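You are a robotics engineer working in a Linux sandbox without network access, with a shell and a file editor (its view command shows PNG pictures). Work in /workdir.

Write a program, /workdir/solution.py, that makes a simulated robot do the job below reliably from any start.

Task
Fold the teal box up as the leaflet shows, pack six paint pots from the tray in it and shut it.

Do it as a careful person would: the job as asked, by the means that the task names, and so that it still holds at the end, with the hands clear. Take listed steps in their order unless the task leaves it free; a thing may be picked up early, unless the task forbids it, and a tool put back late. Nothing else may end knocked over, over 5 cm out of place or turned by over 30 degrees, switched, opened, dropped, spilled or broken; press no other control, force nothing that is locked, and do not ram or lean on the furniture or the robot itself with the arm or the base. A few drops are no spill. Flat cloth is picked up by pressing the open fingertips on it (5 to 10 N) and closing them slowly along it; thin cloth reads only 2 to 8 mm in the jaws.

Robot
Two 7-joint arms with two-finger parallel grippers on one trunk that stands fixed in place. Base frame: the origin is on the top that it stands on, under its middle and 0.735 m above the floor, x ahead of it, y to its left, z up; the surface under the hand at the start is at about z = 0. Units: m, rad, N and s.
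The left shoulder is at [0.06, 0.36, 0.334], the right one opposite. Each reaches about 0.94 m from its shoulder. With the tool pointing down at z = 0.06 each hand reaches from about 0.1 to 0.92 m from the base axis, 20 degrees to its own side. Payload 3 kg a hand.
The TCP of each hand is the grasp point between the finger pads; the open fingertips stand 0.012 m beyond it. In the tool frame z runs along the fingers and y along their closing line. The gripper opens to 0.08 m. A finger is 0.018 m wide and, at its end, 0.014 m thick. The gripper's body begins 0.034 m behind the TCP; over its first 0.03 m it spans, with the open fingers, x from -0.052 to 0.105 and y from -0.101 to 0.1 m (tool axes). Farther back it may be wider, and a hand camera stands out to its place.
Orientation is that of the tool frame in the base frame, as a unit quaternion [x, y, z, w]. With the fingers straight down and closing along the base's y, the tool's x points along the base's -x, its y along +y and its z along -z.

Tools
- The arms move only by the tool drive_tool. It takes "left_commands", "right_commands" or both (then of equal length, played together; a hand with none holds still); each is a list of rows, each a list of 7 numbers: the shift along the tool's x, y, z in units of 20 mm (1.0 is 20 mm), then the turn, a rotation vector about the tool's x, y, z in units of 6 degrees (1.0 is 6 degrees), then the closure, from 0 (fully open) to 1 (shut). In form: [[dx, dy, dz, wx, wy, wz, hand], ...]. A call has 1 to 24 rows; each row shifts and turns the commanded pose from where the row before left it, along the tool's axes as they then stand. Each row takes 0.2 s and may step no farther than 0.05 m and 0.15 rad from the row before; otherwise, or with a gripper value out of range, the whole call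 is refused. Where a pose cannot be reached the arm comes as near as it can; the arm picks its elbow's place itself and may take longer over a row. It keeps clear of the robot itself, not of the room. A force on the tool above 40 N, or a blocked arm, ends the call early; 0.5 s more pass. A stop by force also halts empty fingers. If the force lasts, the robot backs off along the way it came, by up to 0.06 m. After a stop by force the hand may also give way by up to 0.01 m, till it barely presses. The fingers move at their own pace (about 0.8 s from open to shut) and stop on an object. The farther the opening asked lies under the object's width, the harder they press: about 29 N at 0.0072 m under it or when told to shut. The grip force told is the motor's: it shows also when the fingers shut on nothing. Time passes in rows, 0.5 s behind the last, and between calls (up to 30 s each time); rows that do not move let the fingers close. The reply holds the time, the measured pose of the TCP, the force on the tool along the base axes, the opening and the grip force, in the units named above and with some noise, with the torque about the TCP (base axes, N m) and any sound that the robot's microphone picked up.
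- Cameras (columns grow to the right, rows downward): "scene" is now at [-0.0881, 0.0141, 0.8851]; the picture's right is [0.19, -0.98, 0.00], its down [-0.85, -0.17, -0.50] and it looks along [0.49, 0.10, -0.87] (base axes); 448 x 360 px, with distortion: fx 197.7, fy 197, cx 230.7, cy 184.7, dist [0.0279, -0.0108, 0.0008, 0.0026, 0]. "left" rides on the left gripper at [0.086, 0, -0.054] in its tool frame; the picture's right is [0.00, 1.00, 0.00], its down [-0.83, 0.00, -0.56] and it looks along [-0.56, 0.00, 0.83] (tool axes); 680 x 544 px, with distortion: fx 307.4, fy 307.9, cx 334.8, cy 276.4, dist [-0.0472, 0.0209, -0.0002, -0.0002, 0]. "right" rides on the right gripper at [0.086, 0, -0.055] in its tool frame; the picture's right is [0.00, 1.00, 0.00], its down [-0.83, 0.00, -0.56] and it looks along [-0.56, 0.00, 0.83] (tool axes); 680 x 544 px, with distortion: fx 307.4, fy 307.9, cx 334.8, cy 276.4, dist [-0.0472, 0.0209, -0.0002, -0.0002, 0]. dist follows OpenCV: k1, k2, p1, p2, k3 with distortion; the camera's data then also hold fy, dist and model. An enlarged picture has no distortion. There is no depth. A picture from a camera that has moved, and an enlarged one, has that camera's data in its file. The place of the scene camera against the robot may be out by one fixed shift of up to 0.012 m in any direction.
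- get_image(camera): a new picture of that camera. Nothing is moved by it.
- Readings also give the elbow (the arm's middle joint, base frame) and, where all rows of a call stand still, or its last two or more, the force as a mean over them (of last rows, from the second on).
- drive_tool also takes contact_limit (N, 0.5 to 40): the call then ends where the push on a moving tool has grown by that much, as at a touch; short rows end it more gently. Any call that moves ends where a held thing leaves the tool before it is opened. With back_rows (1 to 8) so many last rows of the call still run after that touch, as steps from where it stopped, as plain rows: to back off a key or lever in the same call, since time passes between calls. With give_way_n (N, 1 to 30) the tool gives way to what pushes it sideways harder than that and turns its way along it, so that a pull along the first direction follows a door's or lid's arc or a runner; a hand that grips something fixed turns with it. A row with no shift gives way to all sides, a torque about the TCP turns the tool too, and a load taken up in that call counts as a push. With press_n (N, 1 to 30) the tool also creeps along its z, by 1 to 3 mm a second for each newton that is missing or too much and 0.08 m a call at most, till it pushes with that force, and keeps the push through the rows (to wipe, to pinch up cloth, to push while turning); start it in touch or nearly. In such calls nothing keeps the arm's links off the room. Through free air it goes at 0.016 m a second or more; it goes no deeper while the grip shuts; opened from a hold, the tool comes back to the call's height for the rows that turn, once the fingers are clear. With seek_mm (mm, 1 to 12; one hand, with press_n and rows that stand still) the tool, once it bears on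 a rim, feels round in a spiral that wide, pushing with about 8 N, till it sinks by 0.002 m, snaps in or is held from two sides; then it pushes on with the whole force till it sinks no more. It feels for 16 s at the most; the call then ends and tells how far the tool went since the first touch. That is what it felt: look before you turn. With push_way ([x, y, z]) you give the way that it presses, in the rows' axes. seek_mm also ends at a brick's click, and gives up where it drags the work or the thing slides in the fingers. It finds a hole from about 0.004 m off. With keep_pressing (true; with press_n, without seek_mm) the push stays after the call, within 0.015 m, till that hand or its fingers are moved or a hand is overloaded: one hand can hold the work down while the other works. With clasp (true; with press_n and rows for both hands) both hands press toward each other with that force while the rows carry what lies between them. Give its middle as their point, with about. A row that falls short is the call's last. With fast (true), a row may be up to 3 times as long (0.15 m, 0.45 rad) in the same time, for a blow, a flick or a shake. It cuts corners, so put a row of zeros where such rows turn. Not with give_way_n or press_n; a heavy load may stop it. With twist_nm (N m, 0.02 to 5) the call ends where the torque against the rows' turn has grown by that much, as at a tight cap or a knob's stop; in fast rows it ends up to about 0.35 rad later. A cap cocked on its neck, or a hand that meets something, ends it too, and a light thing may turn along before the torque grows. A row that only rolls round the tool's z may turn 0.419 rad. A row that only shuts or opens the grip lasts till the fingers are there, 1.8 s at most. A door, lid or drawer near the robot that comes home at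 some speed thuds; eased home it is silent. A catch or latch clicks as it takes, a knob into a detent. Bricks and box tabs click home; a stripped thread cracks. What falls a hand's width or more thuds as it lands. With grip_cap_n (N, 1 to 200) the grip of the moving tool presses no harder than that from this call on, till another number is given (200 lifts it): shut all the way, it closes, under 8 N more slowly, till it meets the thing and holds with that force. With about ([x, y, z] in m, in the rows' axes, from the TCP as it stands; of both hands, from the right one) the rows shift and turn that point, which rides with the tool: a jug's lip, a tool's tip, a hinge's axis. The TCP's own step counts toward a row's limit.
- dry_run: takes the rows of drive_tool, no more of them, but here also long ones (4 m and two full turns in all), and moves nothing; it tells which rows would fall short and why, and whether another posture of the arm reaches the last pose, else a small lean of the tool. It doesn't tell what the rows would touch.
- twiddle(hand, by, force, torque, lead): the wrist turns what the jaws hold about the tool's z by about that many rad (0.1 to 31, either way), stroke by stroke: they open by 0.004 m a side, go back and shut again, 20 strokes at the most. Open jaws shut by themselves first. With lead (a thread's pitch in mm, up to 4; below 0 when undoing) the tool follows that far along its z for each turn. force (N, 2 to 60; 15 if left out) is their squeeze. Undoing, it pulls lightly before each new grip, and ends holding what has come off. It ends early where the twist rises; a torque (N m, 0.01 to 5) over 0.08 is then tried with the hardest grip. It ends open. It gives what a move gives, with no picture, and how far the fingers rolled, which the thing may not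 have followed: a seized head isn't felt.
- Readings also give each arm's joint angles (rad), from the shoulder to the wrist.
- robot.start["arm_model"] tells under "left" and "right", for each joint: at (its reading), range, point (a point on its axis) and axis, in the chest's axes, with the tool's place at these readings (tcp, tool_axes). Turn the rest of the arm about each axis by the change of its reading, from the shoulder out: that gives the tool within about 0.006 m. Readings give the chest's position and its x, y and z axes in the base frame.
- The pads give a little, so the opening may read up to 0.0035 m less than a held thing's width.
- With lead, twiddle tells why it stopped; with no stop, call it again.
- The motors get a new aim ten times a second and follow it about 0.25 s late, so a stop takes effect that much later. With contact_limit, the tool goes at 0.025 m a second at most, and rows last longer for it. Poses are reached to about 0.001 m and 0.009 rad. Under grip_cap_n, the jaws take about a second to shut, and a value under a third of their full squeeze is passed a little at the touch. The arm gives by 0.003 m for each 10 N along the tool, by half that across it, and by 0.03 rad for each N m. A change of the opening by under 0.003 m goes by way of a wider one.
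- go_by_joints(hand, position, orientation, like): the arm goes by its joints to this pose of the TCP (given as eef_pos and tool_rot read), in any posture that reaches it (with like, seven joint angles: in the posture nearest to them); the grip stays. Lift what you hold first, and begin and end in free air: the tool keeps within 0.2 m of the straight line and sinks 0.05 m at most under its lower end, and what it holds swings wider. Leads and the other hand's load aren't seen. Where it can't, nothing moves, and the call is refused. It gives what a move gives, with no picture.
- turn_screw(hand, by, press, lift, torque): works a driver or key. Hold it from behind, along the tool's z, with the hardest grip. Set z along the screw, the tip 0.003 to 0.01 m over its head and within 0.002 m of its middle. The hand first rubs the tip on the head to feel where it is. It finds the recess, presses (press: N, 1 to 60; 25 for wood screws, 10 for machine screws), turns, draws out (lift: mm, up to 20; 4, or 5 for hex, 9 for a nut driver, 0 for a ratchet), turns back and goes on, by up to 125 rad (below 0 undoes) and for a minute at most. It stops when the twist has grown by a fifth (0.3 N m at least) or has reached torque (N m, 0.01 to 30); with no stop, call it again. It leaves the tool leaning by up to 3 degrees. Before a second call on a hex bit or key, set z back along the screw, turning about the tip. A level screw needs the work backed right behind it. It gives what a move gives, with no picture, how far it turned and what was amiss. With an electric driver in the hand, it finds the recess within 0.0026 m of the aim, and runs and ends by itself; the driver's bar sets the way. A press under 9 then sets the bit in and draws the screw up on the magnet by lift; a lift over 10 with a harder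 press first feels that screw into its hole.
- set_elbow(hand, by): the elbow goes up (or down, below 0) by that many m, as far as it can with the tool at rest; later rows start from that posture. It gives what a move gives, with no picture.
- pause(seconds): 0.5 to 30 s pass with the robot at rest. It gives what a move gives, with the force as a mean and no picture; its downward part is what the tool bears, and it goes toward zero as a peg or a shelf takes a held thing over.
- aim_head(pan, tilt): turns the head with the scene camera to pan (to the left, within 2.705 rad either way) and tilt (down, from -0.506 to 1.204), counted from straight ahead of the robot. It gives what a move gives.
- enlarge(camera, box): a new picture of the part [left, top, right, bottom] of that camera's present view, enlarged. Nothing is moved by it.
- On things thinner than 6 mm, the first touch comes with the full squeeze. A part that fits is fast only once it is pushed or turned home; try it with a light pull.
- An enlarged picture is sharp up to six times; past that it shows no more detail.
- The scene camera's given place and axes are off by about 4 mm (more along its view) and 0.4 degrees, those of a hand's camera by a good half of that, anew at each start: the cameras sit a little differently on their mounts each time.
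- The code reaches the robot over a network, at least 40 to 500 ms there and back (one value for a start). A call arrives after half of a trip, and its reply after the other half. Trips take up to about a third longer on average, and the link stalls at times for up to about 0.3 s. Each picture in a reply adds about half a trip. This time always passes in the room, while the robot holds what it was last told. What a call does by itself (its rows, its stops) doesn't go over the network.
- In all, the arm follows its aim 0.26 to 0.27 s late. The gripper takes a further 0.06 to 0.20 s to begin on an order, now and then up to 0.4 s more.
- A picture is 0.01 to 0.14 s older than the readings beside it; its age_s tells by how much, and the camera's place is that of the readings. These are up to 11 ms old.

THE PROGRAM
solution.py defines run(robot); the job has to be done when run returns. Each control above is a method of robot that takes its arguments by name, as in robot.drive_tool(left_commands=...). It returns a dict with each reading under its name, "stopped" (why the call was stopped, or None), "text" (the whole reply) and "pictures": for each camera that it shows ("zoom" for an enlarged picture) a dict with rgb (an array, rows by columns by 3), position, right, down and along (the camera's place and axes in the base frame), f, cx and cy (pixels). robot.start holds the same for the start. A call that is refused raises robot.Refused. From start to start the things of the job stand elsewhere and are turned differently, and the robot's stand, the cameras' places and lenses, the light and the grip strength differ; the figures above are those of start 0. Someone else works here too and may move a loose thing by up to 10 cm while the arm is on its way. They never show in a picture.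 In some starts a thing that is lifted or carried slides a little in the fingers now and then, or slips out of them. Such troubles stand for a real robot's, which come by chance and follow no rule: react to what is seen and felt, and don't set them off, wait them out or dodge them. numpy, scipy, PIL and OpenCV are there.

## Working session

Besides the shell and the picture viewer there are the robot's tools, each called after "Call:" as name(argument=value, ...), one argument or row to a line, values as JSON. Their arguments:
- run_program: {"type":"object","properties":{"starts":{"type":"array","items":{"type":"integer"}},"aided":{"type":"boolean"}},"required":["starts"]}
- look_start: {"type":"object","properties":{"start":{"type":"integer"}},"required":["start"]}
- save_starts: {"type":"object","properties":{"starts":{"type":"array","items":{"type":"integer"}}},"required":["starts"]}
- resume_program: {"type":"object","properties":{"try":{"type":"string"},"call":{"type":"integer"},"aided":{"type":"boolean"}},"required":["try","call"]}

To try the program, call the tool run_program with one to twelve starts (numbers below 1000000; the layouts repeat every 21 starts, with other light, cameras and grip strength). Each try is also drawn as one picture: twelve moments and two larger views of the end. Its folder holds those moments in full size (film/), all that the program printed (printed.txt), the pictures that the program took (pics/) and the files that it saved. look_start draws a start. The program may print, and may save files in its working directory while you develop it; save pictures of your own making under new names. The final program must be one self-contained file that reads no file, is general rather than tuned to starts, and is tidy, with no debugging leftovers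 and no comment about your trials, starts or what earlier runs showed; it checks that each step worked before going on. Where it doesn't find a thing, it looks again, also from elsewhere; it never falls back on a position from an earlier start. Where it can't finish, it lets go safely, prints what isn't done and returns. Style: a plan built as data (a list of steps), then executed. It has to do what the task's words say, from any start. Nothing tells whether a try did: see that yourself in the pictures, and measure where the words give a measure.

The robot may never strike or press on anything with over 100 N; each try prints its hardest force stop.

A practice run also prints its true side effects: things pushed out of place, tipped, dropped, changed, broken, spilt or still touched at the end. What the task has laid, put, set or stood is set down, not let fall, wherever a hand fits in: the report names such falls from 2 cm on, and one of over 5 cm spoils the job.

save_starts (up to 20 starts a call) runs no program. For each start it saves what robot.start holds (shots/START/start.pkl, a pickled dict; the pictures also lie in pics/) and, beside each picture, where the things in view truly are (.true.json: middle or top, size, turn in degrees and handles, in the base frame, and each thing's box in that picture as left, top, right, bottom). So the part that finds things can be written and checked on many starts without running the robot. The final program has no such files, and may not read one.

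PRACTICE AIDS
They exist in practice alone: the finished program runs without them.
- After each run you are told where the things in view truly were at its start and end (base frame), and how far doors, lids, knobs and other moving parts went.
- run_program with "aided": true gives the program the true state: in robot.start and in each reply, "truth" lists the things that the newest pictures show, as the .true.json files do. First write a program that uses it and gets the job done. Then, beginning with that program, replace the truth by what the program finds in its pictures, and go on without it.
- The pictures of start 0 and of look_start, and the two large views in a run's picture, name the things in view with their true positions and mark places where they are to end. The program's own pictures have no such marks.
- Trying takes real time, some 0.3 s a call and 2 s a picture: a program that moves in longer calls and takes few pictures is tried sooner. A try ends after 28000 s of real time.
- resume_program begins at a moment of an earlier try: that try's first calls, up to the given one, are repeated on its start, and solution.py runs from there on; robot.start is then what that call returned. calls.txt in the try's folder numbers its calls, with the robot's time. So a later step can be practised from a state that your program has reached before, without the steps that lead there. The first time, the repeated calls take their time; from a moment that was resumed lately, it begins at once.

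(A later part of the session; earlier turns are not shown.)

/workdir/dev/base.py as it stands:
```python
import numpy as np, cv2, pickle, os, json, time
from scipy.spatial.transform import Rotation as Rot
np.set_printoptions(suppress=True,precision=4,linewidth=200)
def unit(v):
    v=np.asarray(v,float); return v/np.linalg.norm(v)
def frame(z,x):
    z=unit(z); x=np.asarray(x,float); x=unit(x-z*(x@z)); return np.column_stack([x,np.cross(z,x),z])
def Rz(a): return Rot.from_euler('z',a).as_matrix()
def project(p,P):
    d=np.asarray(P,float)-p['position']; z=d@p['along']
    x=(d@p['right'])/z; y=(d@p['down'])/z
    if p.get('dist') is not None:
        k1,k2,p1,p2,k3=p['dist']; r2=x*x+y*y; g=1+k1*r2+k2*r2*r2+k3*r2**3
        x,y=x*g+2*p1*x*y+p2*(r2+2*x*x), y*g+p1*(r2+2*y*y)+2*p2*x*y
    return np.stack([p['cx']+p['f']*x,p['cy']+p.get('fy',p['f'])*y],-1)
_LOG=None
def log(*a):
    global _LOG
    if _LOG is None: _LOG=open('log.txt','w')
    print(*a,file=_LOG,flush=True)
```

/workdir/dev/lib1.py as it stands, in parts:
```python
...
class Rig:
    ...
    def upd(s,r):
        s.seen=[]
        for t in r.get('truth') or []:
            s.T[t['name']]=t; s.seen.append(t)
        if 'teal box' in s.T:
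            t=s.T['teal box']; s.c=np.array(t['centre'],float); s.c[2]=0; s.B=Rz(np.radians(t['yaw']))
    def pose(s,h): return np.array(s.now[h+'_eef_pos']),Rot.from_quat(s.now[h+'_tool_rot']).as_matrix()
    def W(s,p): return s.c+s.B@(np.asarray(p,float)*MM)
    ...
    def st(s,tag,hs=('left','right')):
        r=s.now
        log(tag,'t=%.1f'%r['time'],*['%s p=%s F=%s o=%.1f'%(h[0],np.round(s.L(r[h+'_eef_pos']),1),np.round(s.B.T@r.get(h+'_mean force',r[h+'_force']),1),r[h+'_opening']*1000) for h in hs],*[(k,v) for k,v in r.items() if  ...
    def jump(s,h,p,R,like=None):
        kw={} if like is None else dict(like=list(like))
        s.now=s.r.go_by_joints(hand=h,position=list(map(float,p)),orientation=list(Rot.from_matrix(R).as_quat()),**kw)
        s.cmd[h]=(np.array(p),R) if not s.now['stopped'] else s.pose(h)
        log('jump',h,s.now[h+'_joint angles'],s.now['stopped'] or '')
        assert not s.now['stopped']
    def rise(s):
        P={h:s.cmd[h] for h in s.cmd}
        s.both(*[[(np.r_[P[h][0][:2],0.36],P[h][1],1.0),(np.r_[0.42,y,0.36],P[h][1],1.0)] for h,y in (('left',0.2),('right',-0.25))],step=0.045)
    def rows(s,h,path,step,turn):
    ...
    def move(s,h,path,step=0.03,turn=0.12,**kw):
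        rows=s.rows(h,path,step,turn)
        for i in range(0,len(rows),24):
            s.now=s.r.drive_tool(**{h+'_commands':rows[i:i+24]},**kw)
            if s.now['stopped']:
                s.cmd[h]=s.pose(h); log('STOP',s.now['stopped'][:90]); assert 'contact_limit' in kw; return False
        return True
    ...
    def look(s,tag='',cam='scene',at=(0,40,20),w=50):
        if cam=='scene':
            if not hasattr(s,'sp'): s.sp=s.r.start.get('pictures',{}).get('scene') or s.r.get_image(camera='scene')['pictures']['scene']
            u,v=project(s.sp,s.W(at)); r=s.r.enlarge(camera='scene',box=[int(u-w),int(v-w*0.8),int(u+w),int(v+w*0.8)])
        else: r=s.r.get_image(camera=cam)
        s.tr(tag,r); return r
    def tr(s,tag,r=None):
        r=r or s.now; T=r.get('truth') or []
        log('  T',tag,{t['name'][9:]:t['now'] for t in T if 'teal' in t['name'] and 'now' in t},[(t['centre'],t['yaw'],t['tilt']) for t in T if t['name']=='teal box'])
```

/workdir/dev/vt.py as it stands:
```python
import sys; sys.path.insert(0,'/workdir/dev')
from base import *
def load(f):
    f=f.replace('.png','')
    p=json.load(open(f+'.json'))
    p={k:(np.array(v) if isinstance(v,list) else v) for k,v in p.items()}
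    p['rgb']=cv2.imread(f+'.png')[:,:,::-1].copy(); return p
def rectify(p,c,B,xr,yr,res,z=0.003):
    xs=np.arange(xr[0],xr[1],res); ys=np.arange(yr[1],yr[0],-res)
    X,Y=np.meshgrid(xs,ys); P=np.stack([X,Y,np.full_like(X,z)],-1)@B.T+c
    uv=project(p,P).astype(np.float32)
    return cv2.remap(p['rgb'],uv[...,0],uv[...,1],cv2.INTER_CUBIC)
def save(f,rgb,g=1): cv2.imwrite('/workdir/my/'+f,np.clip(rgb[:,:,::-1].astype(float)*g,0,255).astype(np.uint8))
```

```bash
cd /workdir; cat $(ls -d runs/* | tail -1)/log.txt | sed "s/'[a-z ]*': -\?0\.[0-4],\? \?//g"
```

```text
jump left [1.546, -1.168, -1.105, 2.71, -0.801, 1.571, -0.799] 
above t=7.2 l p=[37.6 49.4 25.6] F=[ 0.6 -0.3  0.4] o=0.1 r p=[ 301.5 -387.8  360.4] F=[-0.9 -0.8 -0.9] o=0.0
pressed t=9.2 l p=[39.2 50.3 17.2] F=[-1.7  3.5  8.4] o=0.1 r p=[ 301.6 -387.9  360.4] F=[ 0.1 -0.2  0.1] o=0.0
jump right [0.178, -0.543, 1.042, 2.581, 0.581, 0.941, 1.143] 
r above t=11.5 l p=[39.1 50.2 17.3] F=[-1.   2.4  7.3] o=0.1 r p=[  -0.1 -204.1  249.8] F=[ 0.2 -0.2 -0.1] o=0.0
r low t=13.8 l p=[39.1 50.1 17.3] F=[0.3 0.7 7.1] o=0.1 r p=[  -1.5 -204.9   19. ] F=[-0.1  0.4  1.8] o=0.0
STOP stopped in row 9 (right hand): the force on the tool passed its limit at 40 N (the reading
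r touch t=16.3 l p=[39.5 50.3 18.1] F=[0.4 0.  2.4] o=0.1 r p=[  -0.9 -204.4   12.6] F=[-0.4 -0.   0.5] o=0.0
still t=17.6 l p=[39.5 50.3 18.2] F=[ 0.5 -0.   2. ] o=0.1 r p=[  -0.9 -204.4   12.4] F=[-0.1 -0.3  0.7] o=0.0
r lifted t=18.9 l p=[39.5 50.3 18.2] F=[0.8 0.2 2.1] o=0.1 r p=[   0.  -203.7   12.4] F=[0.1 0.  0.2] o=0.0
  T a {} [([0.275, 0.219, 0.002], -21.0, 0)]
push -3 t=21.0 l p=[39.5 50.3 18.2] F=[0.9 0.1 1.9] o=0.1 r p=[  -1.3 -198.7   12.3] F=[-0.3 -0.   0.2] o=0.0
  T  {} [([0.275, 0.219, 0.002], -21.0, 0)]
push -1 t=22.3 l p=[39.4 50.7 18.2] F=[0.8 1.6 2.4] o=0.1 r p=[  -1.  -197.7   12.7] F=[-0.7 -2.6  0.4] o=0.0
  T  {} [([0.275, 0.219, 0.002], -21.0, 0)]
push 1 t=23.6 l p=[39.2 50.4 18.2] F=[0.3 0.8 2.1] o=0.1 r p=[  -0.8 -194.2   12.2] F=[-0.7 -2.   3.9] o=0.0
  T  {} [([0.277, 0.223, 0.002], -21.0, 0)]
push 2 t=24.9 l p=[39.2 50.4 18.2] F=[-0.   0.6  2.2] o=0.1 r p=[  -0.8 -194.2   12.2] F=[-0.6 -1.8  3.2] o=0.0
  T  {} [([0.277, 0.223, 0.002], -21.0, 0)]
  T cam {} [([0.277, 0.223, 0.002], -21.0, 0)]
lift 5 t=27.1 l p=[39.3 50.5 18.2] F=[0.2 1.  1.9] o=0.1 r p=[  -0.4 -193.6   21.6] F=[-0.1 -0.   0.4] o=0.0
  T  {'inner wall': 0.6, 'wall top': 0.9, 'front wall': 0.9, } [([0.277, 0.223, 0.002], -21.0, 0)]
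lift 10 t=29.1 l p=[39.3 50.5 18.2] F=[0.4 0.6 2.3] o=0.1 r p=[   0.9 -191.6   30. ] F=[ 0.1 -0.2  0. ] o=0.0
  T  {'inner wall': 0.6, 'wall top': 0.9, 'front wall': 0.9, } [([0.277, 0.223, 0.002], -21.0, 0)]
lift 20 t=31.6 l p=[39.3 50.5 18.2] F=[0.2 0.6 2.2] o=0.1 r p=[  -0.3 -187.3   48. ] F=[0.3 0.2 0.2] o=0.0
  T  {'inner wall': 0.6, 'wall top': 0.9, 'front wall': 0.8, } [([0.277, 0.223, 0.002], -21.0, 0)]
lift 30 t=34.1 l p=[39.3 50.5 18.2] F=[0.3 0.3 2.3] o=0.1 r p=[  -0.2 -180.2   64.7] F=[ 0.  -0.3 -0.2] o=0.0
  T  {'inner wall': 0.6, 'wall top': 0.9, 'front wall': 0.8, } [([0.277, 0.223, 0.002], -21.0, 0)]
  T b {'inner wall': 0.6, 'wall top': 0.9, 'front wall': 0.8, } [([0.277, 0.223, 0.002], -21.0, 0)]
  T cam {'inner wall': 0.6, 'wall top': 0.9, 'front wall': 0.8, } [([0.277, 0.223, 0.002], -21.0, 0)]
  T cam {'inner wall': 0.6, 'wall top': 0.9, 'front wall': 0.8, } [([0.277, 0.223, 0.002], -21.0, 0)]
left up t=36.3 l p=[39.  49.9 28. ] F=[-0.2  0.1  0.1] o=0.1 r p=[  -0.2 -180.2   64.7] F=[0.5 0.2 0.1] o=0.0
```

```bash
cd /workdir && cat > dev/lg.sh <<'EOF'
#!/bin/bash
cd /workdir; d=$(ls -d runs/${1}* | tail -1); echo $d $(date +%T); cat $d/log.txt | sed "s/'[a-z ]*': -\?0\.[0-4],\? \?//g; s/  */ /g; s/\[ /[/g; s/'//g"
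EOF
chmod +x dev/lg.sh; cat > dev/e3.py <<'EOF'
def run(robot):
    g=Rig(robot); W=g.W
    g.rise()
    R=g.B@frame([0,0,-1],[0,-1,0])
    g.jump('right',W([0,40,250]),R)
    g.move('right',[(W([0,40,22]),R,0.0)]*2); g.st('above',['right'])
    g.move('right',[(W([0,40,13]),R)]*3,step=0.002); g.st('pressed',['right'])
    g.c=np.array([0.33,0.12,0]); g.B=Rz(np.radians(-10))
    R=g.B@frame([0,0,-1],[0,-1,0])
    g.move('right',[(W([0,40,13]),R)],step=0.012,turn=0.06); g.st('dragged',['right']); g.tr('')
    g.move('right',[(W([0,40,200]),R,1.0),(W([150,-200,250]),R,1.0)]); g.look('')
    log(g.now['right_joint angles'])
EOF
cat dev/base.py dev/lib1.py dev/e3.py > solution.py
```

```text
(no output)
```

Call:
run_program(
  starts=[14],
  aided=true,
)

```text
start 14: the program ran to its end; ended at 17 s after 7 calls; force stops 0; side effects: none; picture: runs/009_start14/film.png
truly, at the start (base frame, m): teal box middle [0.185, 0.128, 0.002], turned -68.0 degrees; paint pot middle [0.113, -0.247, 0.018], turned -165.0 degrees; teal box inside top [0.187, 0.129, 0.003], turned -68.0 degrees; paint pot middle [0.169, -0.102, 0.018], turned 165.0 degrees; paint pot middle [0.181, -0.241, 0.018], turned -179.0 degrees; paint pot middle [0.101, -0.108, 0.018], turned 179.0 degrees; paint pot middle [0.107, -0.178, 0.018], turned 167.0 degrees; paint pot middle [0.175, -0.171, 0.018], turned -167.0 degrees; box leaflet middle [0.628, 0.021, 0.133], turned -98.0 degrees; teal box right lid wing middle [0.41, 0.113, 0.002], turned to 0.0 degrees (shut 90.0, open 0.0); teal box right back ear middle [0.321, 0.065, 0.002], turned to 0.0 degrees (shut 90.0, open 0.0); teal box lid flap middle [0.455, 0.239, 0.002], turned to 0.0 degrees (shut 90.0, open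 0.0); teal box lid middle [0.369, 0.204, 0.002], turned to 0.0 degrees (shut 90.0, open 0.0); teal box right side middle [0.227, 0.027, 0.002], turned to -0.0 degrees (shut 90.0, open 0.0)
truly, at the end (base frame, m): teal box middle [0.251, 0.127, 0.002], turned -55.0 degrees; paint pot middle [0.113, -0.247, 0.018], turned -165.0 degrees; teal box inside top [0.252, 0.128, 0.003], turned -55.0 degrees; paint pot middle [0.169, -0.102, 0.018], turned 165.0 degrees; paint pot middle [0.181, -0.241, 0.018], turned -179.0 degrees; paint pot middle [0.101, -0.108, 0.018], turned 179.0 degrees; paint pot middle [0.107, -0.178, 0.018], turned 167.0 degrees; paint pot middle [0.175, -0.171, 0.018], turned -167.0 degrees; teal box back wall middle [0.335, 0.186, 0.002], turned to -0.0 degrees (shut 90.0, open 0.0); teal box right back ear middle [0.397, 0.096, 0.002], turned to 0.1 degrees (shut 90.0, open 0.0); teal box lid middle [0.414, 0.242, 0.002], turned to 0.0 degrees (shut 90.0, open 0.0); teal box right side middle [0.314, 0.038, 0.002], turned to 0.2 degrees (shut 90.0, open 0.0); teal box left back ear middle [0.272, 0.275, 0.002], turned to 0.2 degrees (shut 90.0, open 0.0); teal box right lid wing middle [0.474, 0.162, 0.002], turned to 0.2 degrees (shut 90.0, open 0.0); teal box left side middle [0.188, 0.217, 0.002], turned to 0.1 degrees (shut 90.0, open 0.0); teal box left lid wing middle [0.36, 0.325, 0.002], turned to 0.1 degrees (shut 90.0, open 0.0)
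truly, parts that move: teal box right lid wing turns from 90 (shut) to 0 (open) degrees: 0 at the start, 0 to 0.2 on the way, 0.2 at the end; teal box right back ear turns from 90 (shut) to 0 (open) degrees: 0 at the start, 0 to 0.1 on the way, 0.1 at the end; teal box lid flap turns from 90 (shut) to 0 (open) degrees: 0 at the start, 0 to 0 on the way, 0 at the end; teal box lid turns from 90 (shut) to 0 (open) degrees: 0 at the start, 0 to 0 on the way, 0 at the end; teal box right side turns from 90 (shut) to 0 (open) degrees: -0 at the start, -0 to 0.2 on the way, 0.2 at the end; teal box left lid wing turns from 90 (shut) to 0 (open) degrees: 0 at the start, 0 to 0.1 on the way, 0.1 at the end; teal box back wall turns from 90 (shut) to 0 (open) degrees: -0 at the start, -0 to -0 on the way, -0 at the end; teal box left back ear turns from 90 (shut) to 0 (open) degrees: 0 at the start, 0 to 0.2 on the way, 0.2 at the end
```

```bash
/workdir/dev/lg.sh; cat /workdir/runs/009*/calls.txt
```

```text
runs/009_start14 15:48:18
jump right [-0.059, 0.19, 1.342, 2.236, -0.243, 0.878, 1.052] 
above t=8.8 r p=[-1. 38.4 24. ] F=[1.1 -0.2 -0.1] o=80.0
pressed t=11.1 r p=[-0.5 39.9 15.3] F=[-0.9 0. 4. ] o=80.0
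dragged t=15.2 r p=[0.9 39.9 15.2] F=[-3.1 -0.9 7. ] o=80.0
 T {} [([0.251, 0.127, 0.002], -55.0, 0)]
 T {} [([0.251, 0.127, 0.002], -55.0, 0)]
[0.152, 0.707, 0.981, 2.021, -0.801, 0.855, 0.201]
1 3.4 s drive_tool
2 6.3 s go_by_joints
3 8.8 s drive_tool
4 11.1 s drive_tool
5 15.2 s drive_tool
6 16.9 s drive_tool
7 17.1 s enlarge
```

```bash
cd /workdir && cat > dev/e4.py <<'EOF'
def run(robot):
    g=Rig(robot); W=g.W; B=g.B
    RL=B@frame([0,0,-1],[-1,0,0])
    H=np.array([-30,50,0])
    g.jump('left',W(H+[0,0,250]),RL)
    g.move('left',[(W(H+[0,0,22]),RL)]*2)
    g.move('left',[(W(H+[0,0,8]),RL)]*3,step=0.002); g.st('hold')
    RR=B@frame([0,0,-1],[0,-1,0]); x0=134.5+14
    g.move('right',[(W([x0+8,0,200]),RR),(W([x0+8,0,20]),RR)]*1)
    g.move('right',[(W([x0+8,0,12.8]),RR)]*3,step=0.002); g.st('low')
    for d in (-3,-1,0.5,2):
        g.move('right',[(W([x0+d,0,12.8]),RR)]*3,step=0.002) if 0 else None
    for d in (3,1,-0.5,-2):
        g.move('right',[(W([x0+d,0,12.8]),RR)]*3,step=0.002); g.st('push %.1f'%d); g.tr('')
    for a in (4,8,15,25,35,45):
        r=48.5; t=np.radians(a)
        g.move('right',[(W([84+r*np.cos(t)+14,0,12.8+r*np.sin(t)]),RR)]*4,step=0.002); g.st('lift %d'%a); g.tr('')
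    g.look('b',at=(60,0,0),w=38); g.look('cam',cam='right')
    g.move('right',[(W([150,0,48]),RR)]*4,step=0.004); g.st('off'); g.tr('')
    for i in range(3):
        g.now=robot.pause(seconds=[1,5,20][i]); g.tr('wait')
EOF
cat dev/base.py dev/lib1.py dev/e4.py > solution.py
```

```text
(no output)
```

Call:
resume_program(
  try="009_start14",
  call=7,
  aided=true,
)

```text
start 14: the program crashed; ended at 17 s after 1 calls; force stops 0; side effects: none; picture: runs/010_start14/film.png
truly, at the start (base frame, m): teal box middle [0.185, 0.128, 0.002], turned -68.0 degrees; paint pot middle [0.113, -0.247, 0.018], turned -165.0 degrees; teal box inside top [0.187, 0.129, 0.003], turned -68.0 degrees; paint pot middle [0.169, -0.102, 0.018], turned 165.0 degrees; paint pot middle [0.181, -0.241, 0.018], turned -179.0 degrees; paint pot middle [0.101, -0.108, 0.018], turned 179.0 degrees; paint pot middle [0.107, -0.178, 0.018], turned 167.0 degrees; paint pot middle [0.175, -0.171, 0.018], turned -167.0 degrees; box leaflet middle [0.628, 0.021, 0.133], turned -98.0 degrees; teal box right lid wing middle [0.41, 0.113, 0.002], turned to 0.0 degrees (shut 90.0, open 0.0); teal box right back ear middle [0.321, 0.065, 0.002], turned to 0.0 degrees (shut 90.0, open 0.0); teal box lid flap middle [0.455, 0.239, 0.002], turned to 0.0 degrees (shut 90.0, open 0.0); teal box lid middle [0.369, 0.204, 0.002], turned to 0.0 degrees (shut 90.0, open 0.0); teal box right side middle [0.227, 0.027, 0.002], turned to -0.0 degrees (shut 90.0, open 0.0)
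truly, at the end (base frame, m): teal box middle [0.251, 0.127, 0.002], turned -55.0 degrees; paint pot middle [0.113, -0.247, 0.018], turned -165.0 degrees; teal box inside top [0.252, 0.128, 0.003], turned -55.0 degrees; paint pot middle [0.169, -0.102, 0.018], turned 165.0 degrees; paint pot middle [0.181, -0.241, 0.018], turned -179.0 degrees; paint pot middle [0.101, -0.108, 0.018], turned 179.0 degrees; paint pot middle [0.107, -0.178, 0.018], turned 167.0 degrees; paint pot middle [0.175, -0.171, 0.018], turned -167.0 degrees; teal box back wall middle [0.335, 0.186, 0.002], turned to -0.0 degrees (shut 90.0, open 0.0); teal box right back ear middle [0.397, 0.096, 0.002], turned to 0.1 degrees (shut 90.0, open 0.0); teal box lid middle [0.414, 0.242, 0.002], turned to 0.0 degrees (shut 90.0, open 0.0); teal box right side middle [0.314, 0.038, 0.002], turned to 0.2 degrees (shut 90.0, open 0.0); teal box left back ear middle [0.272, 0.275, 0.002], turned to 0.2 degrees (shut 90.0, open 0.0); teal box right lid wing middle [0.474, 0.162, 0.002], turned to 0.2 degrees (shut 90.0, open 0.0); teal box left side middle [0.188, 0.217, 0.002], turned to 0.1 degrees (shut 90.0, open 0.0); teal box left lid wing middle [0.36, 0.325, 0.002], turned to 0.1 degrees (shut 90.0, open 0.0)
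truly, parts that move: teal box right lid wing turns from 90 (shut) to 0 (open) degrees: 0 at the start, 0 to 0.2 on the way, 0.2 at the end; teal box right back ear turns from 90 (shut) to 0 (open) degrees: 0 at the start, 0 to 0.1 on the way, 0.1 at the end; teal box lid flap turns from 90 (shut) to 0 (open) degrees: 0 at the start, 0 to 0 on the way, 0 at the end; teal box lid turns from 90 (shut) to 0 (open) degrees: 0 at the start, 0 to 0 on the way, 0 at the end; teal box right side turns from 90 (shut) to 0 (open) degrees: -0 at the start, -0 to 0.2 on the way, 0.2 at the end; teal box left lid wing turns from 90 (shut) to 0 (open) degrees: 0 at the start, 0 to 0.1 on the way, 0.1 at the end; teal box back wall turns from 90 (shut) to 0 (open) degrees: -0 at the start, -0 to -0 on the way, -0 at the end; teal box left back ear turns from 90 (shut) to 0 (open) degrees: 0 at the start, 0 to 0.2 on the way, 0.2 at the end
Traceback (most recent call last):
  File "solution.py", line 97, in run
    g.jump('left',W(H+[0,0,250]),RL)
    ~~~~~~^^^^^^^^^^^^^^^^^^^^^^^^^^
  File "solution.py", line 45, in jump
    s.now=s.r.go_by_joints(hand=h,position=list(map(float,p)),orientation=list(Rot.from_matrix(R).as_quat()),**kw)
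          ~~~~~~~~~~~~~~~~^^^^^^^^^^^^^^^^^^^^^^^^^^^^^^^^^^^^^^^^^^^^^^^^^^^^^^^^^^^^^^^^^^^^^^^^^^^^^^^^^^^^^^^^
Refused: it found no way there; nothing moved
```

```bash
/workdir/dev/lg.sh
```

```text
runs/010_start14 15:49:24cat: runs/010_start14/log.txt: No such file or directory
```

```bash
cd /workdir && cat > dev/kin.py <<'EOF'
def rodrigues(a,t):
    K=np.array([[0,-a[2],a[1]],[a[2],0,-a[0]],[-a[1],a[0],0]]); return np.eye(3)+np.sin(t)*K+(1-np.cos(t))*(K@K)
class Kin:
    def __init__(s,m,chest=(0,0,0.334)):
        s.at=np.array(m['at']); s.lo,s.hi=np.array(m['range']).T; s.P=np.array(m['point'])+chest
        s.A=np.array([unit(a) for a in m['axis']]); s.tcp=np.array(m['tcp'])+chest; s.R=np.array(m['tool_axes']).T
    def fk(s,q):
        R=np.eye(3); t=np.zeros(3); P=np.empty((7,3)); A=np.empty((7,3))
        for i in range(7):
            P[i]=R@s.P[i]+t; A[i]=R@s.A[i]; R=R@rodrigues(s.A[i],q[i]-s.at[i]); t=P[i]-R@s.P[i]
        return R@s.tcp+t,R@s.R,P,A
    def ik(s,p,R,q,n=60,gain=0.05):
        q=np.array(q,float); mid=(s.lo+s.hi)/2; half=(s.hi-s.lo)/2
        for k in range(n):
            p0,R0,P,A=s.fk(q)
            e=np.r_[p-p0,0.3*Rot.from_matrix(R@R0.T).as_rotvec()]
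            J=np.vstack([np.cross(A,p0-P).T,0.3*A.T]); Ji=J.T@np.linalg.inv(J@J.T+1e-4*np.eye(6))
            u=(q-mid)/half; g=-gain*(u+10*u**7)*(k<n-6)
            dq=Ji@e+g-Ji@(J@g); dq*=min(1,0.3/np.abs(dq).max()); q=np.clip(q+dq,s.lo,s.hi)
        return q,np.linalg.norm(e)
    def margin(s,q): return np.minimum(q-s.lo,s.hi-q).min()
EOF
cat > dev/t1.py <<'EOF'
exec(open('dev/base.py').read()); exec(open('dev/kin.py').read())
s=pickle.load(open('shots/0/start.pkl','rb'))
K=Kin(s['arm_model']['left'])
print(K.fk([1.295, -0.262, -0.41, 2.335, 1.147, 0.527, -1.597])[:2],Rot.from_quat([0.624, 0.625, -0.333, 0.331]).as_matrix())
for z in (0.015,0.06,0.25):
  for tilt in (-30,-15,0,15,30,45):
    out=[]
    for r in np.arange(0.16,0.72,0.04):
        t=np.radians(tilt); R=frame([np.sin(t),0,-np.cos(t)],[-1,0,0])
        q,e=K.ik(np.array([0.06+r,0.36,z]),R,[0,0,0,2.3,0,0.8,0])
        out.append('%5.2f'%K.margin(q) if e<1e-3 else '  -  ')
    print(z,'%3d'%tilt,*out)
print('        ',*['%5.2f'%r for r in np.arange(0.16,0.72,0.04)])
EOF
python3 dev/t1.py; cat > dev/t2.py <<'EOF'
import sys; sys.path.insert(0,'dev')
from vt import *
ims=[]
for i in range(20):
    p=load(f'shots/{i}/pics/000_scene')
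    B=Rz(-np.pi/2); res=0.003
    im=rectify(p,np.zeros(3),B,(-0.62,0.43),(-0.15,0.75),res,0.0).copy()
    im=(255*(im/255.)**0.7).astype(np.uint8)
    px=lambda P:(int((-P[1]+0.62)/res),int((0.75-P[0])/res))
    for t in json.load(open(f'shots/{i}/pics/000_scene.true.json'))['things']:
        if t['name']=='box leaflet':
            R=Rz(np.radians(t['yaw'])); cv2.polylines(im,[np.array([px(t['centre']+R@[a*0.21,b*0.0965,0]) for a,b in((1,1),(1,-1),(-1,-1),(-1,1))])],True,(255,0,0))
    for x in np.arange(0,0.7,0.1):
        for y in np.arange(-0.4,0.61,0.1): cv2.circle(im,px([x,y]),2 if abs(y)<1e-6 else 1,(255,255,0),-1)
    cv2.putText(im,str(i),(5,20),0,0.7,(255,255,0),2); ims.append(im)
save('a.jpg',np.vstack([np.hstack(ims[r*5:r*5+5]) for r in range(4)]))
EOF
python3 dev/t2.py
```

```text
(array([ 0.3999, -0.093 ,  0.421 ]), array([[-0.0018,  1.    , -0.0034],
       [ 0.5604, -0.0019, -0.8282],
       [-0.8282, -0.0034, -0.5604]])) [[-0.0026  1.     -0.0018]
 [ 0.5593 -0.0001 -0.829 ]
 [-0.829  -0.0032 -0.5593]]
0.015 -30   -    0.10  0.22  0.34  0.46  0.59  0.73  0.87  1.02  1.01  0.91  0.80  0.66  0.42
0.015 -15   -     -    0.06  0.17  0.28  0.41  0.53  0.66  0.80  0.95  1.04  0.96  0.85  0.73
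0.015   0   -     -     -    0.06  0.17  0.27  0.38  0.50  0.62  0.76  0.90  1.04  0.96  0.86
0.015  15   -     -     -     -    0.03  0.13  0.23  0.31  0.40  0.48  0.56  0.64  0.73  0.82
0.015  30   -     -     -     -     -     -     -     -     -    0.05  0.14  0.22  0.31  0.40
0.015  45   -     -     -     -     -     -     -     -     -     -     -     -     -    0.02
0.06 -30   -    0.06  0.18  0.31  0.43  0.56  0.70  0.84  1.00  1.10  1.00  0.89  0.75  0.53
0.06 -15   -     -    0.01  0.13  0.25  0.37  0.50  0.64  0.77  0.92  1.08  1.05  0.94  0.82
0.06   0   -     -     -     -    0.09  0.21  0.33  0.46  0.59  0.72  0.87  1.02  1.06  0.96
0.06  15   -     -     -     -     -    0.09  0.21  0.33  0.45  0.57  0.65  0.72  0.79  0.88
0.06  30   -     -     -     -     -     -     -     -    0.06  0.14  0.22  0.30  0.38  0.46
0.06  45   -     -     -     -     -     -     -     -     -     -     -     -     -    0.07
0.25 -30  0.06  0.17  0.27  0.39  0.51  0.63  0.77  0.91  1.06  1.23  1.28  1.15  0.98   -  
0.25 -15   -    0.02  0.12  0.22  0.33  0.45  0.57  0.70  0.84  0.99  1.15  1.32  1.21  1.06
0.25   0   -     -     -    0.05  0.15  0.27  0.38  0.50  0.63  0.77  0.91  1.06  1.23  1.25
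0.25  15   -     -     -     -     -    0.09  0.20  0.32  0.44  0.57  0.70  0.85  1.00  1.16
0.25  30   -     -     -     -     -     -    0.07  0.17  0.29  0.41  0.54  0.68  0.76  0.81
0.25  45   -     -     -     -     -     -     -    0.06  0.18  0.21  0.25  0.29  0.34  0.40
          0.16  0.20  0.24  0.28  0.32  0.36  0.40  0.44  0.48  0.52  0.56  0.60  0.64  0.68
```

View /workdir/my/a.jpg

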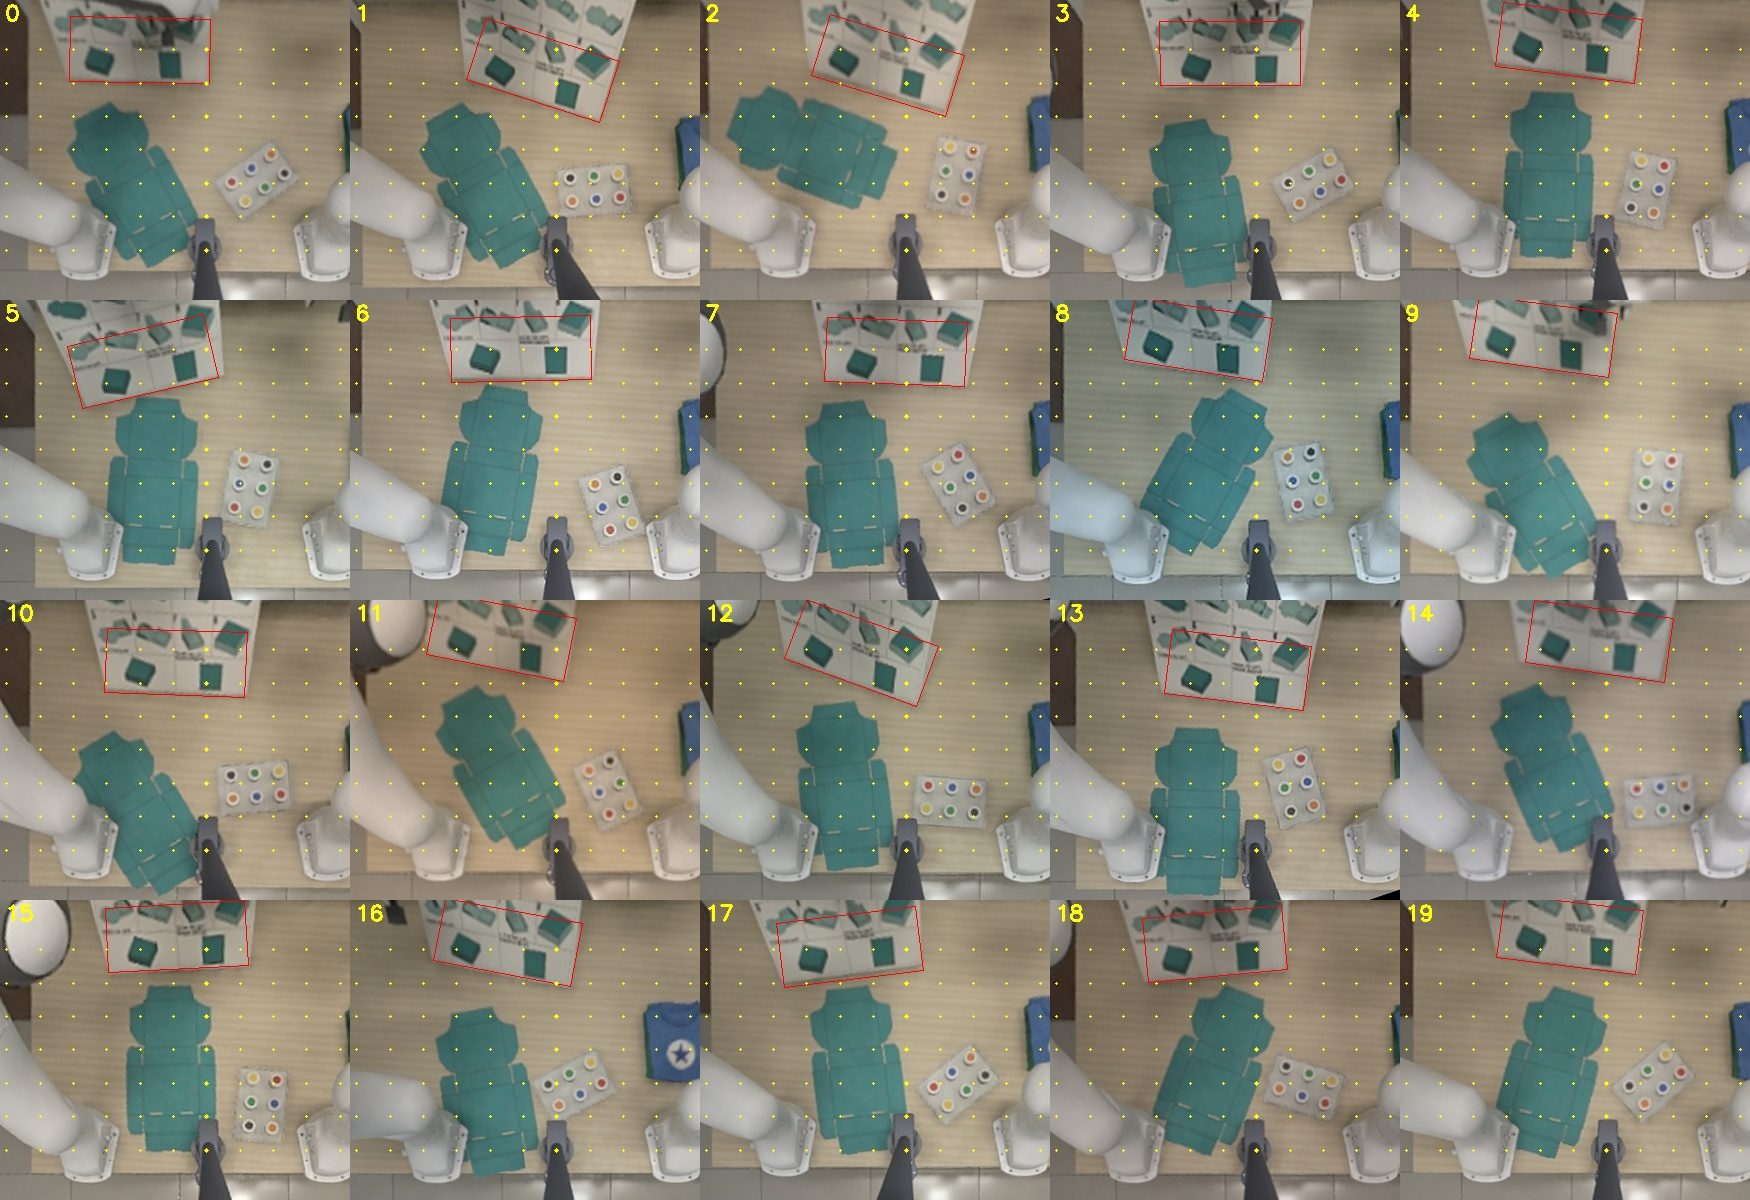

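```bash
cd /workdir && cat > dev/e4.py <<'EOF'
def run(robot):
    g=Rig(robot); W=g.W; log(g.c,list(robot.start.keys()))
    g.now=robot.pause(seconds=0.5); g.upd(g.now); B=g.B; log(g.c)
    RL=B@frame([0,0,-1],[-1,0,0])
    H=np.array([10,65,0])
    g.move('left',[(W(H+[0,0,150]),RL)]+[(W(H+[0,0,22]),RL)]*2)
    g.move('left',[(W(H+[0,0,8]),RL)]*3,step=0.002); g.st('hold'); log(g.now['left_joint angles'])
    RR=B@frame([0,0,-1],[1,0,0]); x0=134.5+9; Y=-40
    g.move('right',[(W([x0+20,Y,200]),RR),(W([x0+20,Y,20]),RR)]*1); g.st('above')
    g.move('right',[(W([x0+20,Y,10]),RR)]*3,step=0.001); g.st('table')
    for k in range(3):
        g.move('right',[(W([x0+20,Y+10*k+10,10]),RR)],step=0.002); g.st('slide table',['right'])
    g.move('right',[(W([x0+20,Y+30,22]),RR),(W([120,Y,22]),RR)])
    g.move('right',[(W([120,Y,13]),RR)]*3,step=0.001); g.st('card')
    for k in range(3):
        g.move('right',[(W([120,Y+10*k+10,13]),RR)],step=0.002); g.st('slide card',['right'])
    g.move('right',[(W([120,Y+30,22]),RR),(W([x0+8,Y,22]),RR)])
    g.move('right',[(W([x0+8,Y,12.8]),RR)]*3,step=0.002); g.st('low')
    for d in (3,1,-0.5,-2):
        g.move('right',[(W([x0+d,Y,12.8]),RR)]*3,step=0.002); g.st('push %.1f'%d); g.tr('')
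    for a in (4,8,15,25,35,45):
        r=48.5; t=np.radians(a)
        g.move('right',[(W([84+r*np.cos(t)+9,Y,12.8+r*np.sin(t)]),RR)]*4,step=0.002); g.st('lift %d'%a); g.tr('')
    g.look('b',at=(60,0,0),w=38); g.look('cam',cam='right')
    g.move('right',[(W([150,Y,48]),RR)]*4,step=0.004); g.st('off'); g.tr('')
    for i in range(3):
        g.now=robot.pause(seconds=[1,5,20][i]); g.tr('wait')
EOF
cat dev/base.py dev/lib1.py dev/e4.py > solution.py
```

```text
(no output)
```

Call:
resume_program(
  try="009_start14",
  call=7,
  aided=true,
)

```text
start 14: the program crashed; ended at 30 s after 6 calls; force stops 1, the hardest at 40 N; side effects: none; picture: runs/011_start14/film.png
truly, at the start (base frame, m): teal box middle [0.185, 0.128, 0.002], turned -68.0 degrees; paint pot middle [0.113, -0.247, 0.018], turned -165.0 degrees; teal box inside top [0.187, 0.129, 0.003], turned -68.0 degrees; paint pot middle [0.169, -0.102, 0.018], turned 165.0 degrees; paint pot middle [0.181, -0.241, 0.018], turned -179.0 degrees; paint pot middle [0.101, -0.108, 0.018], turned 179.0 degrees; paint pot middle [0.107, -0.178, 0.018], turned 167.0 degrees; paint pot middle [0.175, -0.171, 0.018], turned -167.0 degrees; box leaflet middle [0.628, 0.021, 0.133], turned -98.0 degrees; teal box right lid wing middle [0.41, 0.113, 0.002], turned to 0.0 degrees (shut 90.0, open 0.0); teal box right back ear middle [0.321, 0.065, 0.002], turned to 0.0 degrees (shut 90.0, open 0.0); teal box lid flap middle [0.455, 0.239, 0.002], turned to 0.0 degrees (shut 90.0, open 0.0); teal box lid middle [0.369, 0.204, 0.002], turned to 0.0 degrees (shut 90.0, open 0.0); teal box right side middle [0.227, 0.027, 0.002], turned to -0.0 degrees (shut 90.0, open 0.0)
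truly, at the end (base frame, m): teal box middle [0.251, 0.127, 0.002], turned -55.0 degrees; paint pot middle [0.113, -0.247, 0.018], turned -165.0 degrees; teal box inside top [0.252, 0.128, 0.003], turned -55.0 degrees; paint pot middle [0.169, -0.102, 0.018], turned 165.0 degrees; paint pot middle [0.181, -0.241, 0.018], turned -179.0 degrees; paint pot middle [0.101, -0.108, 0.018], turned 179.0 degrees; paint pot middle [0.107, -0.178, 0.018], turned 167.0 degrees; paint pot middle [0.175, -0.171, 0.018], turned -167.0 degrees; teal box right side middle [0.314, 0.038, 0.002], turned to 0.2 degrees (shut 90.0, open 0.0); teal box right front ear middle [0.23, -0.021, 0.002], turned to 0.0 degrees (shut 90.0, open 0.0); teal box right back ear middle [0.397, 0.096, 0.002], turned to 0.1 degrees (shut 90.0, open 0.0); teal box front wall middle [0.167, 0.069, 0.002], turned to 0.0 degrees (shut 90.0, open 0.0); teal box wall top middle [0.144, 0.052, 0.002], turned to 0.0 degrees (shut 90.0, open 0.0); teal box inner wall middle [0.12, 0.036, 0.002], turned to 0.0 degrees (shut 90.0, open 0.0); teal box back wall middle [0.335, 0.186, 0.002], turned to -0.0 degrees (shut 90.0, open 0.0); tray middle [0.141, -0.175, 0.005], turned -175.0 degrees
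truly, parts that move: teal box right lid wing turns from 90 (shut) to 0 (open) degrees: 0 at the start, 0 to 0.2 on the way, 0.2 at the end; teal box right back ear turns from 90 (shut) to 0 (open) degrees: 0 at the start, 0 to 0.1 on the way, 0.1 at the end; teal box lid flap turns from 90 (shut) to 0 (open) degrees: 0 at the start, 0 to 0 on the way, 0 at the end; teal box lid turns from 90 (shut) to 0 (open) degrees: 0 at the start, 0 to 0 on the way, 0 at the end; teal box right side turns from 90 (shut) to 0 (open) degrees: -0 at the start, -0 to 0.2 on the way, 0.2 at the end; teal box back wall turns from 90 (shut) to 0 (open) degrees: -0 at the start, -0 to -0 on the way, -0 at the end; teal box left back ear turns from 90 (shut) to 0 (open) degrees: 0.2 at the start, 0.2 to 0.2 on the way, 0.2 at the end; teal box left side turns from 90 (shut) to 0 (open) degrees: 0.1 at the start, 0.1 to 0.1 on the way, 0.1 at the end
Traceback (most recent call last):
  File "solution.py", line 104, in run
    g.move('right',[(W([x0+20,Y+10*k+10,10]),RR)],step=0.002); g.st('slide table',['right'])
    ~~~~~~^^^^^^^^^^^^^^^^^^^^^^^^^^^^^^^^^^^^^^^^^^^^^^^^^^^
  File "solution.py", line 69, in move
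    s.cmd[h]=s.pose(h); log('STOP',s.now['stopped'][:90]); assert 'contact_limit' in kw; return False
                                                                  ^^^^^^^^^^^^^^^^^^^^^
AssertionError
```

```bash
/workdir/dev/lg.sh
```

```text
runs/011_start14 15:50:47
[0.251 0.127 0. ] [stopped, text, time, left_eef_pos, left_tool_rot, left_force, left_moment, left_opening, left_grip_force, left_joint angles, left_elbow, right_eef_pos, right_tool_rot, right_force, right_moment, right_opening, right_grip_force, right_joint angles, right_elbow, chest position, chest axes, head pan, tilt, 4.48 times; it has an f, cx and cy of its own, truth, pictures, arm_model]
[0.251 0.127 0. ]
hold t=22.6 l p=[36. 179. 359.5] F=[0.2 0.3 -0. ] o=0.1 r p=[21.5 89.9 128.8] F=[0.2 -0.2 0.4] o=0.0
[0.545, -0.506, -0.113, 2.501, -0.059, 1.141, 0.471]
above t=25.9 l p=[35.6 179.2 359.5] F=[-0.6 -0.1 -0.1] o=0.1 r p=[164.1 -39.5 18.9] F=[0.1 0.4 0. ] o=0.0
table t=29.1 l p=[35.6 179.2 359.5] F=[0.2 0.2 0.2] o=0.1 r p=[164.9 -40.4 12.3] F=[0.8 -1.3 6.7] o=0.0
STOP stopped in row 4 (right hand): the force on the tool passed its limit at 40 N (the reading
```

```bash
cd /workdir && python3 - <<'EOF'
s=open('dev/lib1.py').read()
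s=s.replace("""            s.now=s.r.drive_tool(**{h+'_commands':rows[i:i+24]},**kw)
""","""            s.now=s.r.drive_tool(**{h+'_commands':rows[i:i+24]},**kw); s.extra()
""")
s=s.replace("""log('STOP',s.now['stopped'][:90]); assert 'contact_limit' in kw; return False
        return True""","""log('STOP',s.now['stopped']); s.stops+=1; assert s.stops<5
                for k in s.cmd: s.cmd[k]=s.pose(k)
                return False
        e=np.linalg.norm(s.pose(h)[0]-s.cmd[h][0])
        if e>0.012: s.st('SHORT %s %.3f'%(h,e)); log(s.now[h+'_joint angles']); assert 0
        return True
    stops=0
    def extra(s):
        for l in s.now['text'].split('\\n'):
            if not l.startswith(('time','left_','right_','chest','head','left joints','right joints','stopped')): log('  >>',l)""")
open('dev/lib1.py','w').write(s)
s=open('dev/e4.py').read()
s=s.replace("log(g.c,list(robot.start.keys()))","g.move('right',[(W([170,-60,100]),g.cmd['right'][1])])")
s=s.replace("g.st('slide table',['right'])","g.st('slide table',['right']); log(g.now['right_joint angles'])")
s=s.replace("g.st('table')","g.st('table'); log(g.now['right_joint angles'])")
s=s.replace("    g.move('right',[(W([120,Y,13])","    g.move('left',[(W(H+[0,0,8]),RL)],step=0.002)\n    g.move('right',[(W([120,Y,13])")
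s=s.replace("    for d in (3,1","    g.move('left',[(W(H+[0,0,8]),RL)],step=0.002)\n    for d in (3,1")
open('dev/e4.py','w').write(s)
EOF
cat >> dev/lib1.py <<'EOF'
def run(robot):
    import traceback
    try: main(robot)
    except Exception: log(traceback.format_exc()[-700:])
EOF
sed -i 's/^def run/def main/' dev/e*.py; cat dev/base.py dev/lib1.py dev/e4.py > solution.py
```

```text
(no output)
```

Call:
resume_program(
  try="009_start14",
  call=7,
  aided=true,
)

```text
start 14: the program ran to its end; ended at 105 s after 35 calls; force stops 3, the hardest at 40 N; side effects: paint box is still touched; paint box back is still touched; picture: runs/012_start14/film.png
truly, at the start (base frame, m): teal box middle [0.185, 0.128, 0.002], turned -68.0 degrees; paint pot middle [0.113, -0.247, 0.018], turned -165.0 degrees; teal box inside top [0.187, 0.129, 0.003], turned -68.0 degrees; paint pot middle [0.169, -0.102, 0.018], turned 165.0 degrees; paint pot middle [0.181, -0.241, 0.018], turned -179.0 degrees; paint pot middle [0.101, -0.108, 0.018], turned 179.0 degrees; paint pot middle [0.107, -0.178, 0.018], turned 167.0 degrees; paint pot middle [0.175, -0.171, 0.018], turned -167.0 degrees; box leaflet middle [0.628, 0.021, 0.133], turned -98.0 degrees; teal box right lid wing middle [0.41, 0.113, 0.002], turned to 0.0 degrees (shut 90.0, open 0.0); teal box right back ear middle [0.321, 0.065, 0.002], turned to 0.0 degrees (shut 90.0, open 0.0); teal box lid flap middle [0.455, 0.239, 0.002], turned to 0.0 degrees (shut 90.0, open 0.0); teal box lid middle [0.369, 0.204, 0.002], turned to 0.0 degrees (shut 90.0, open 0.0); teal box right side middle [0.227, 0.027, 0.002], turned to -0.0 degrees (shut 90.0, open 0.0)
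truly, at the end (base frame, m): teal box middle [0.251, 0.127, 0.002], turned -55.0 degrees; paint pot middle [0.113, -0.247, 0.018], turned -165.0 degrees; paint pot middle [0.169, -0.102, 0.018], turned 165.0 degrees; paint pot middle [0.181, -0.241, 0.018], turned -179.0 degrees; paint pot middle [0.101, -0.108, 0.018], turned 179.0 degrees; paint pot middle [0.107, -0.178, 0.018], turned 167.0 degrees; paint pot middle [0.175, -0.171, 0.018], turned -167.0 degrees; teal box back wall middle [0.335, 0.185, 0.002], turned to 0.1 degrees (shut 90.0, open 0.0); teal box right side middle [0.314, 0.037, 0.002], turned to 0.1 degrees (shut 90.0, open 0.0); teal box right front ear middle [0.229, -0.021, 0.002], turned to 0.2 degrees (shut 90.0, open 0.0); teal box right back ear middle [0.397, 0.095, 0.002], turned to 0.2 degrees (shut 90.0, open 0.0); teal box left back ear middle [0.272, 0.275, 0.002], turned to 0.2 degrees (shut 90.0, open 0.0); teal box lid middle [0.415, 0.241, 0.002], turned to -0.1 degrees (shut 90.0, open 0.0); teal box left side middle [0.189, 0.217, 0.002], turned to 0.1 degrees (shut 90.0, open 0.0); teal box right lid wing middle [0.474, 0.161, 0.002], turned to 0.1 degrees (shut 90.0, open 0.0); teal box front wall middle [0.167, 0.069, 0.002], turned to -0.0 degrees (shut 90.0, open 0.0)
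truly, parts that move: teal box right lid wing turns from 90 (shut) to 0 (open) degrees: 0 at the start, 0 to 0.2 on the way, 0.1 at the end; teal box right back ear turns from 90 (shut) to 0 (open) degrees: 0 at the start, 0 to 0.2 on the way, 0.2 at the end; teal box lid flap turns from 90 (shut) to 0 (open) degrees: 0 at the start, 0 to 0 on the way, 0 at the end; teal box lid turns from 90 (shut) to 0 (open) degrees: 0 at the start, -0.1 to 0 on the way, -0.1 at the end; teal box right side turns from 90 (shut) to 0 (open) degrees: -0 at the start, -0 to 6.7 on the way, 0.1 at the end; teal box back wall turns from 90 (shut) to 0 (open) degrees: -0 at the start, -0 to 0.1 on the way, 0.1 at the end; teal box left back ear turns from 90 (shut) to 0 (open) degrees: 0.2 at the start, 0.2 to 0.2 on the way, 0.2 at the end; teal box left side turns from 90 (shut) to 0 (open) degrees: 0.1 at the start, 0.1 to 0.1 on the way, 0.1 at the end
```

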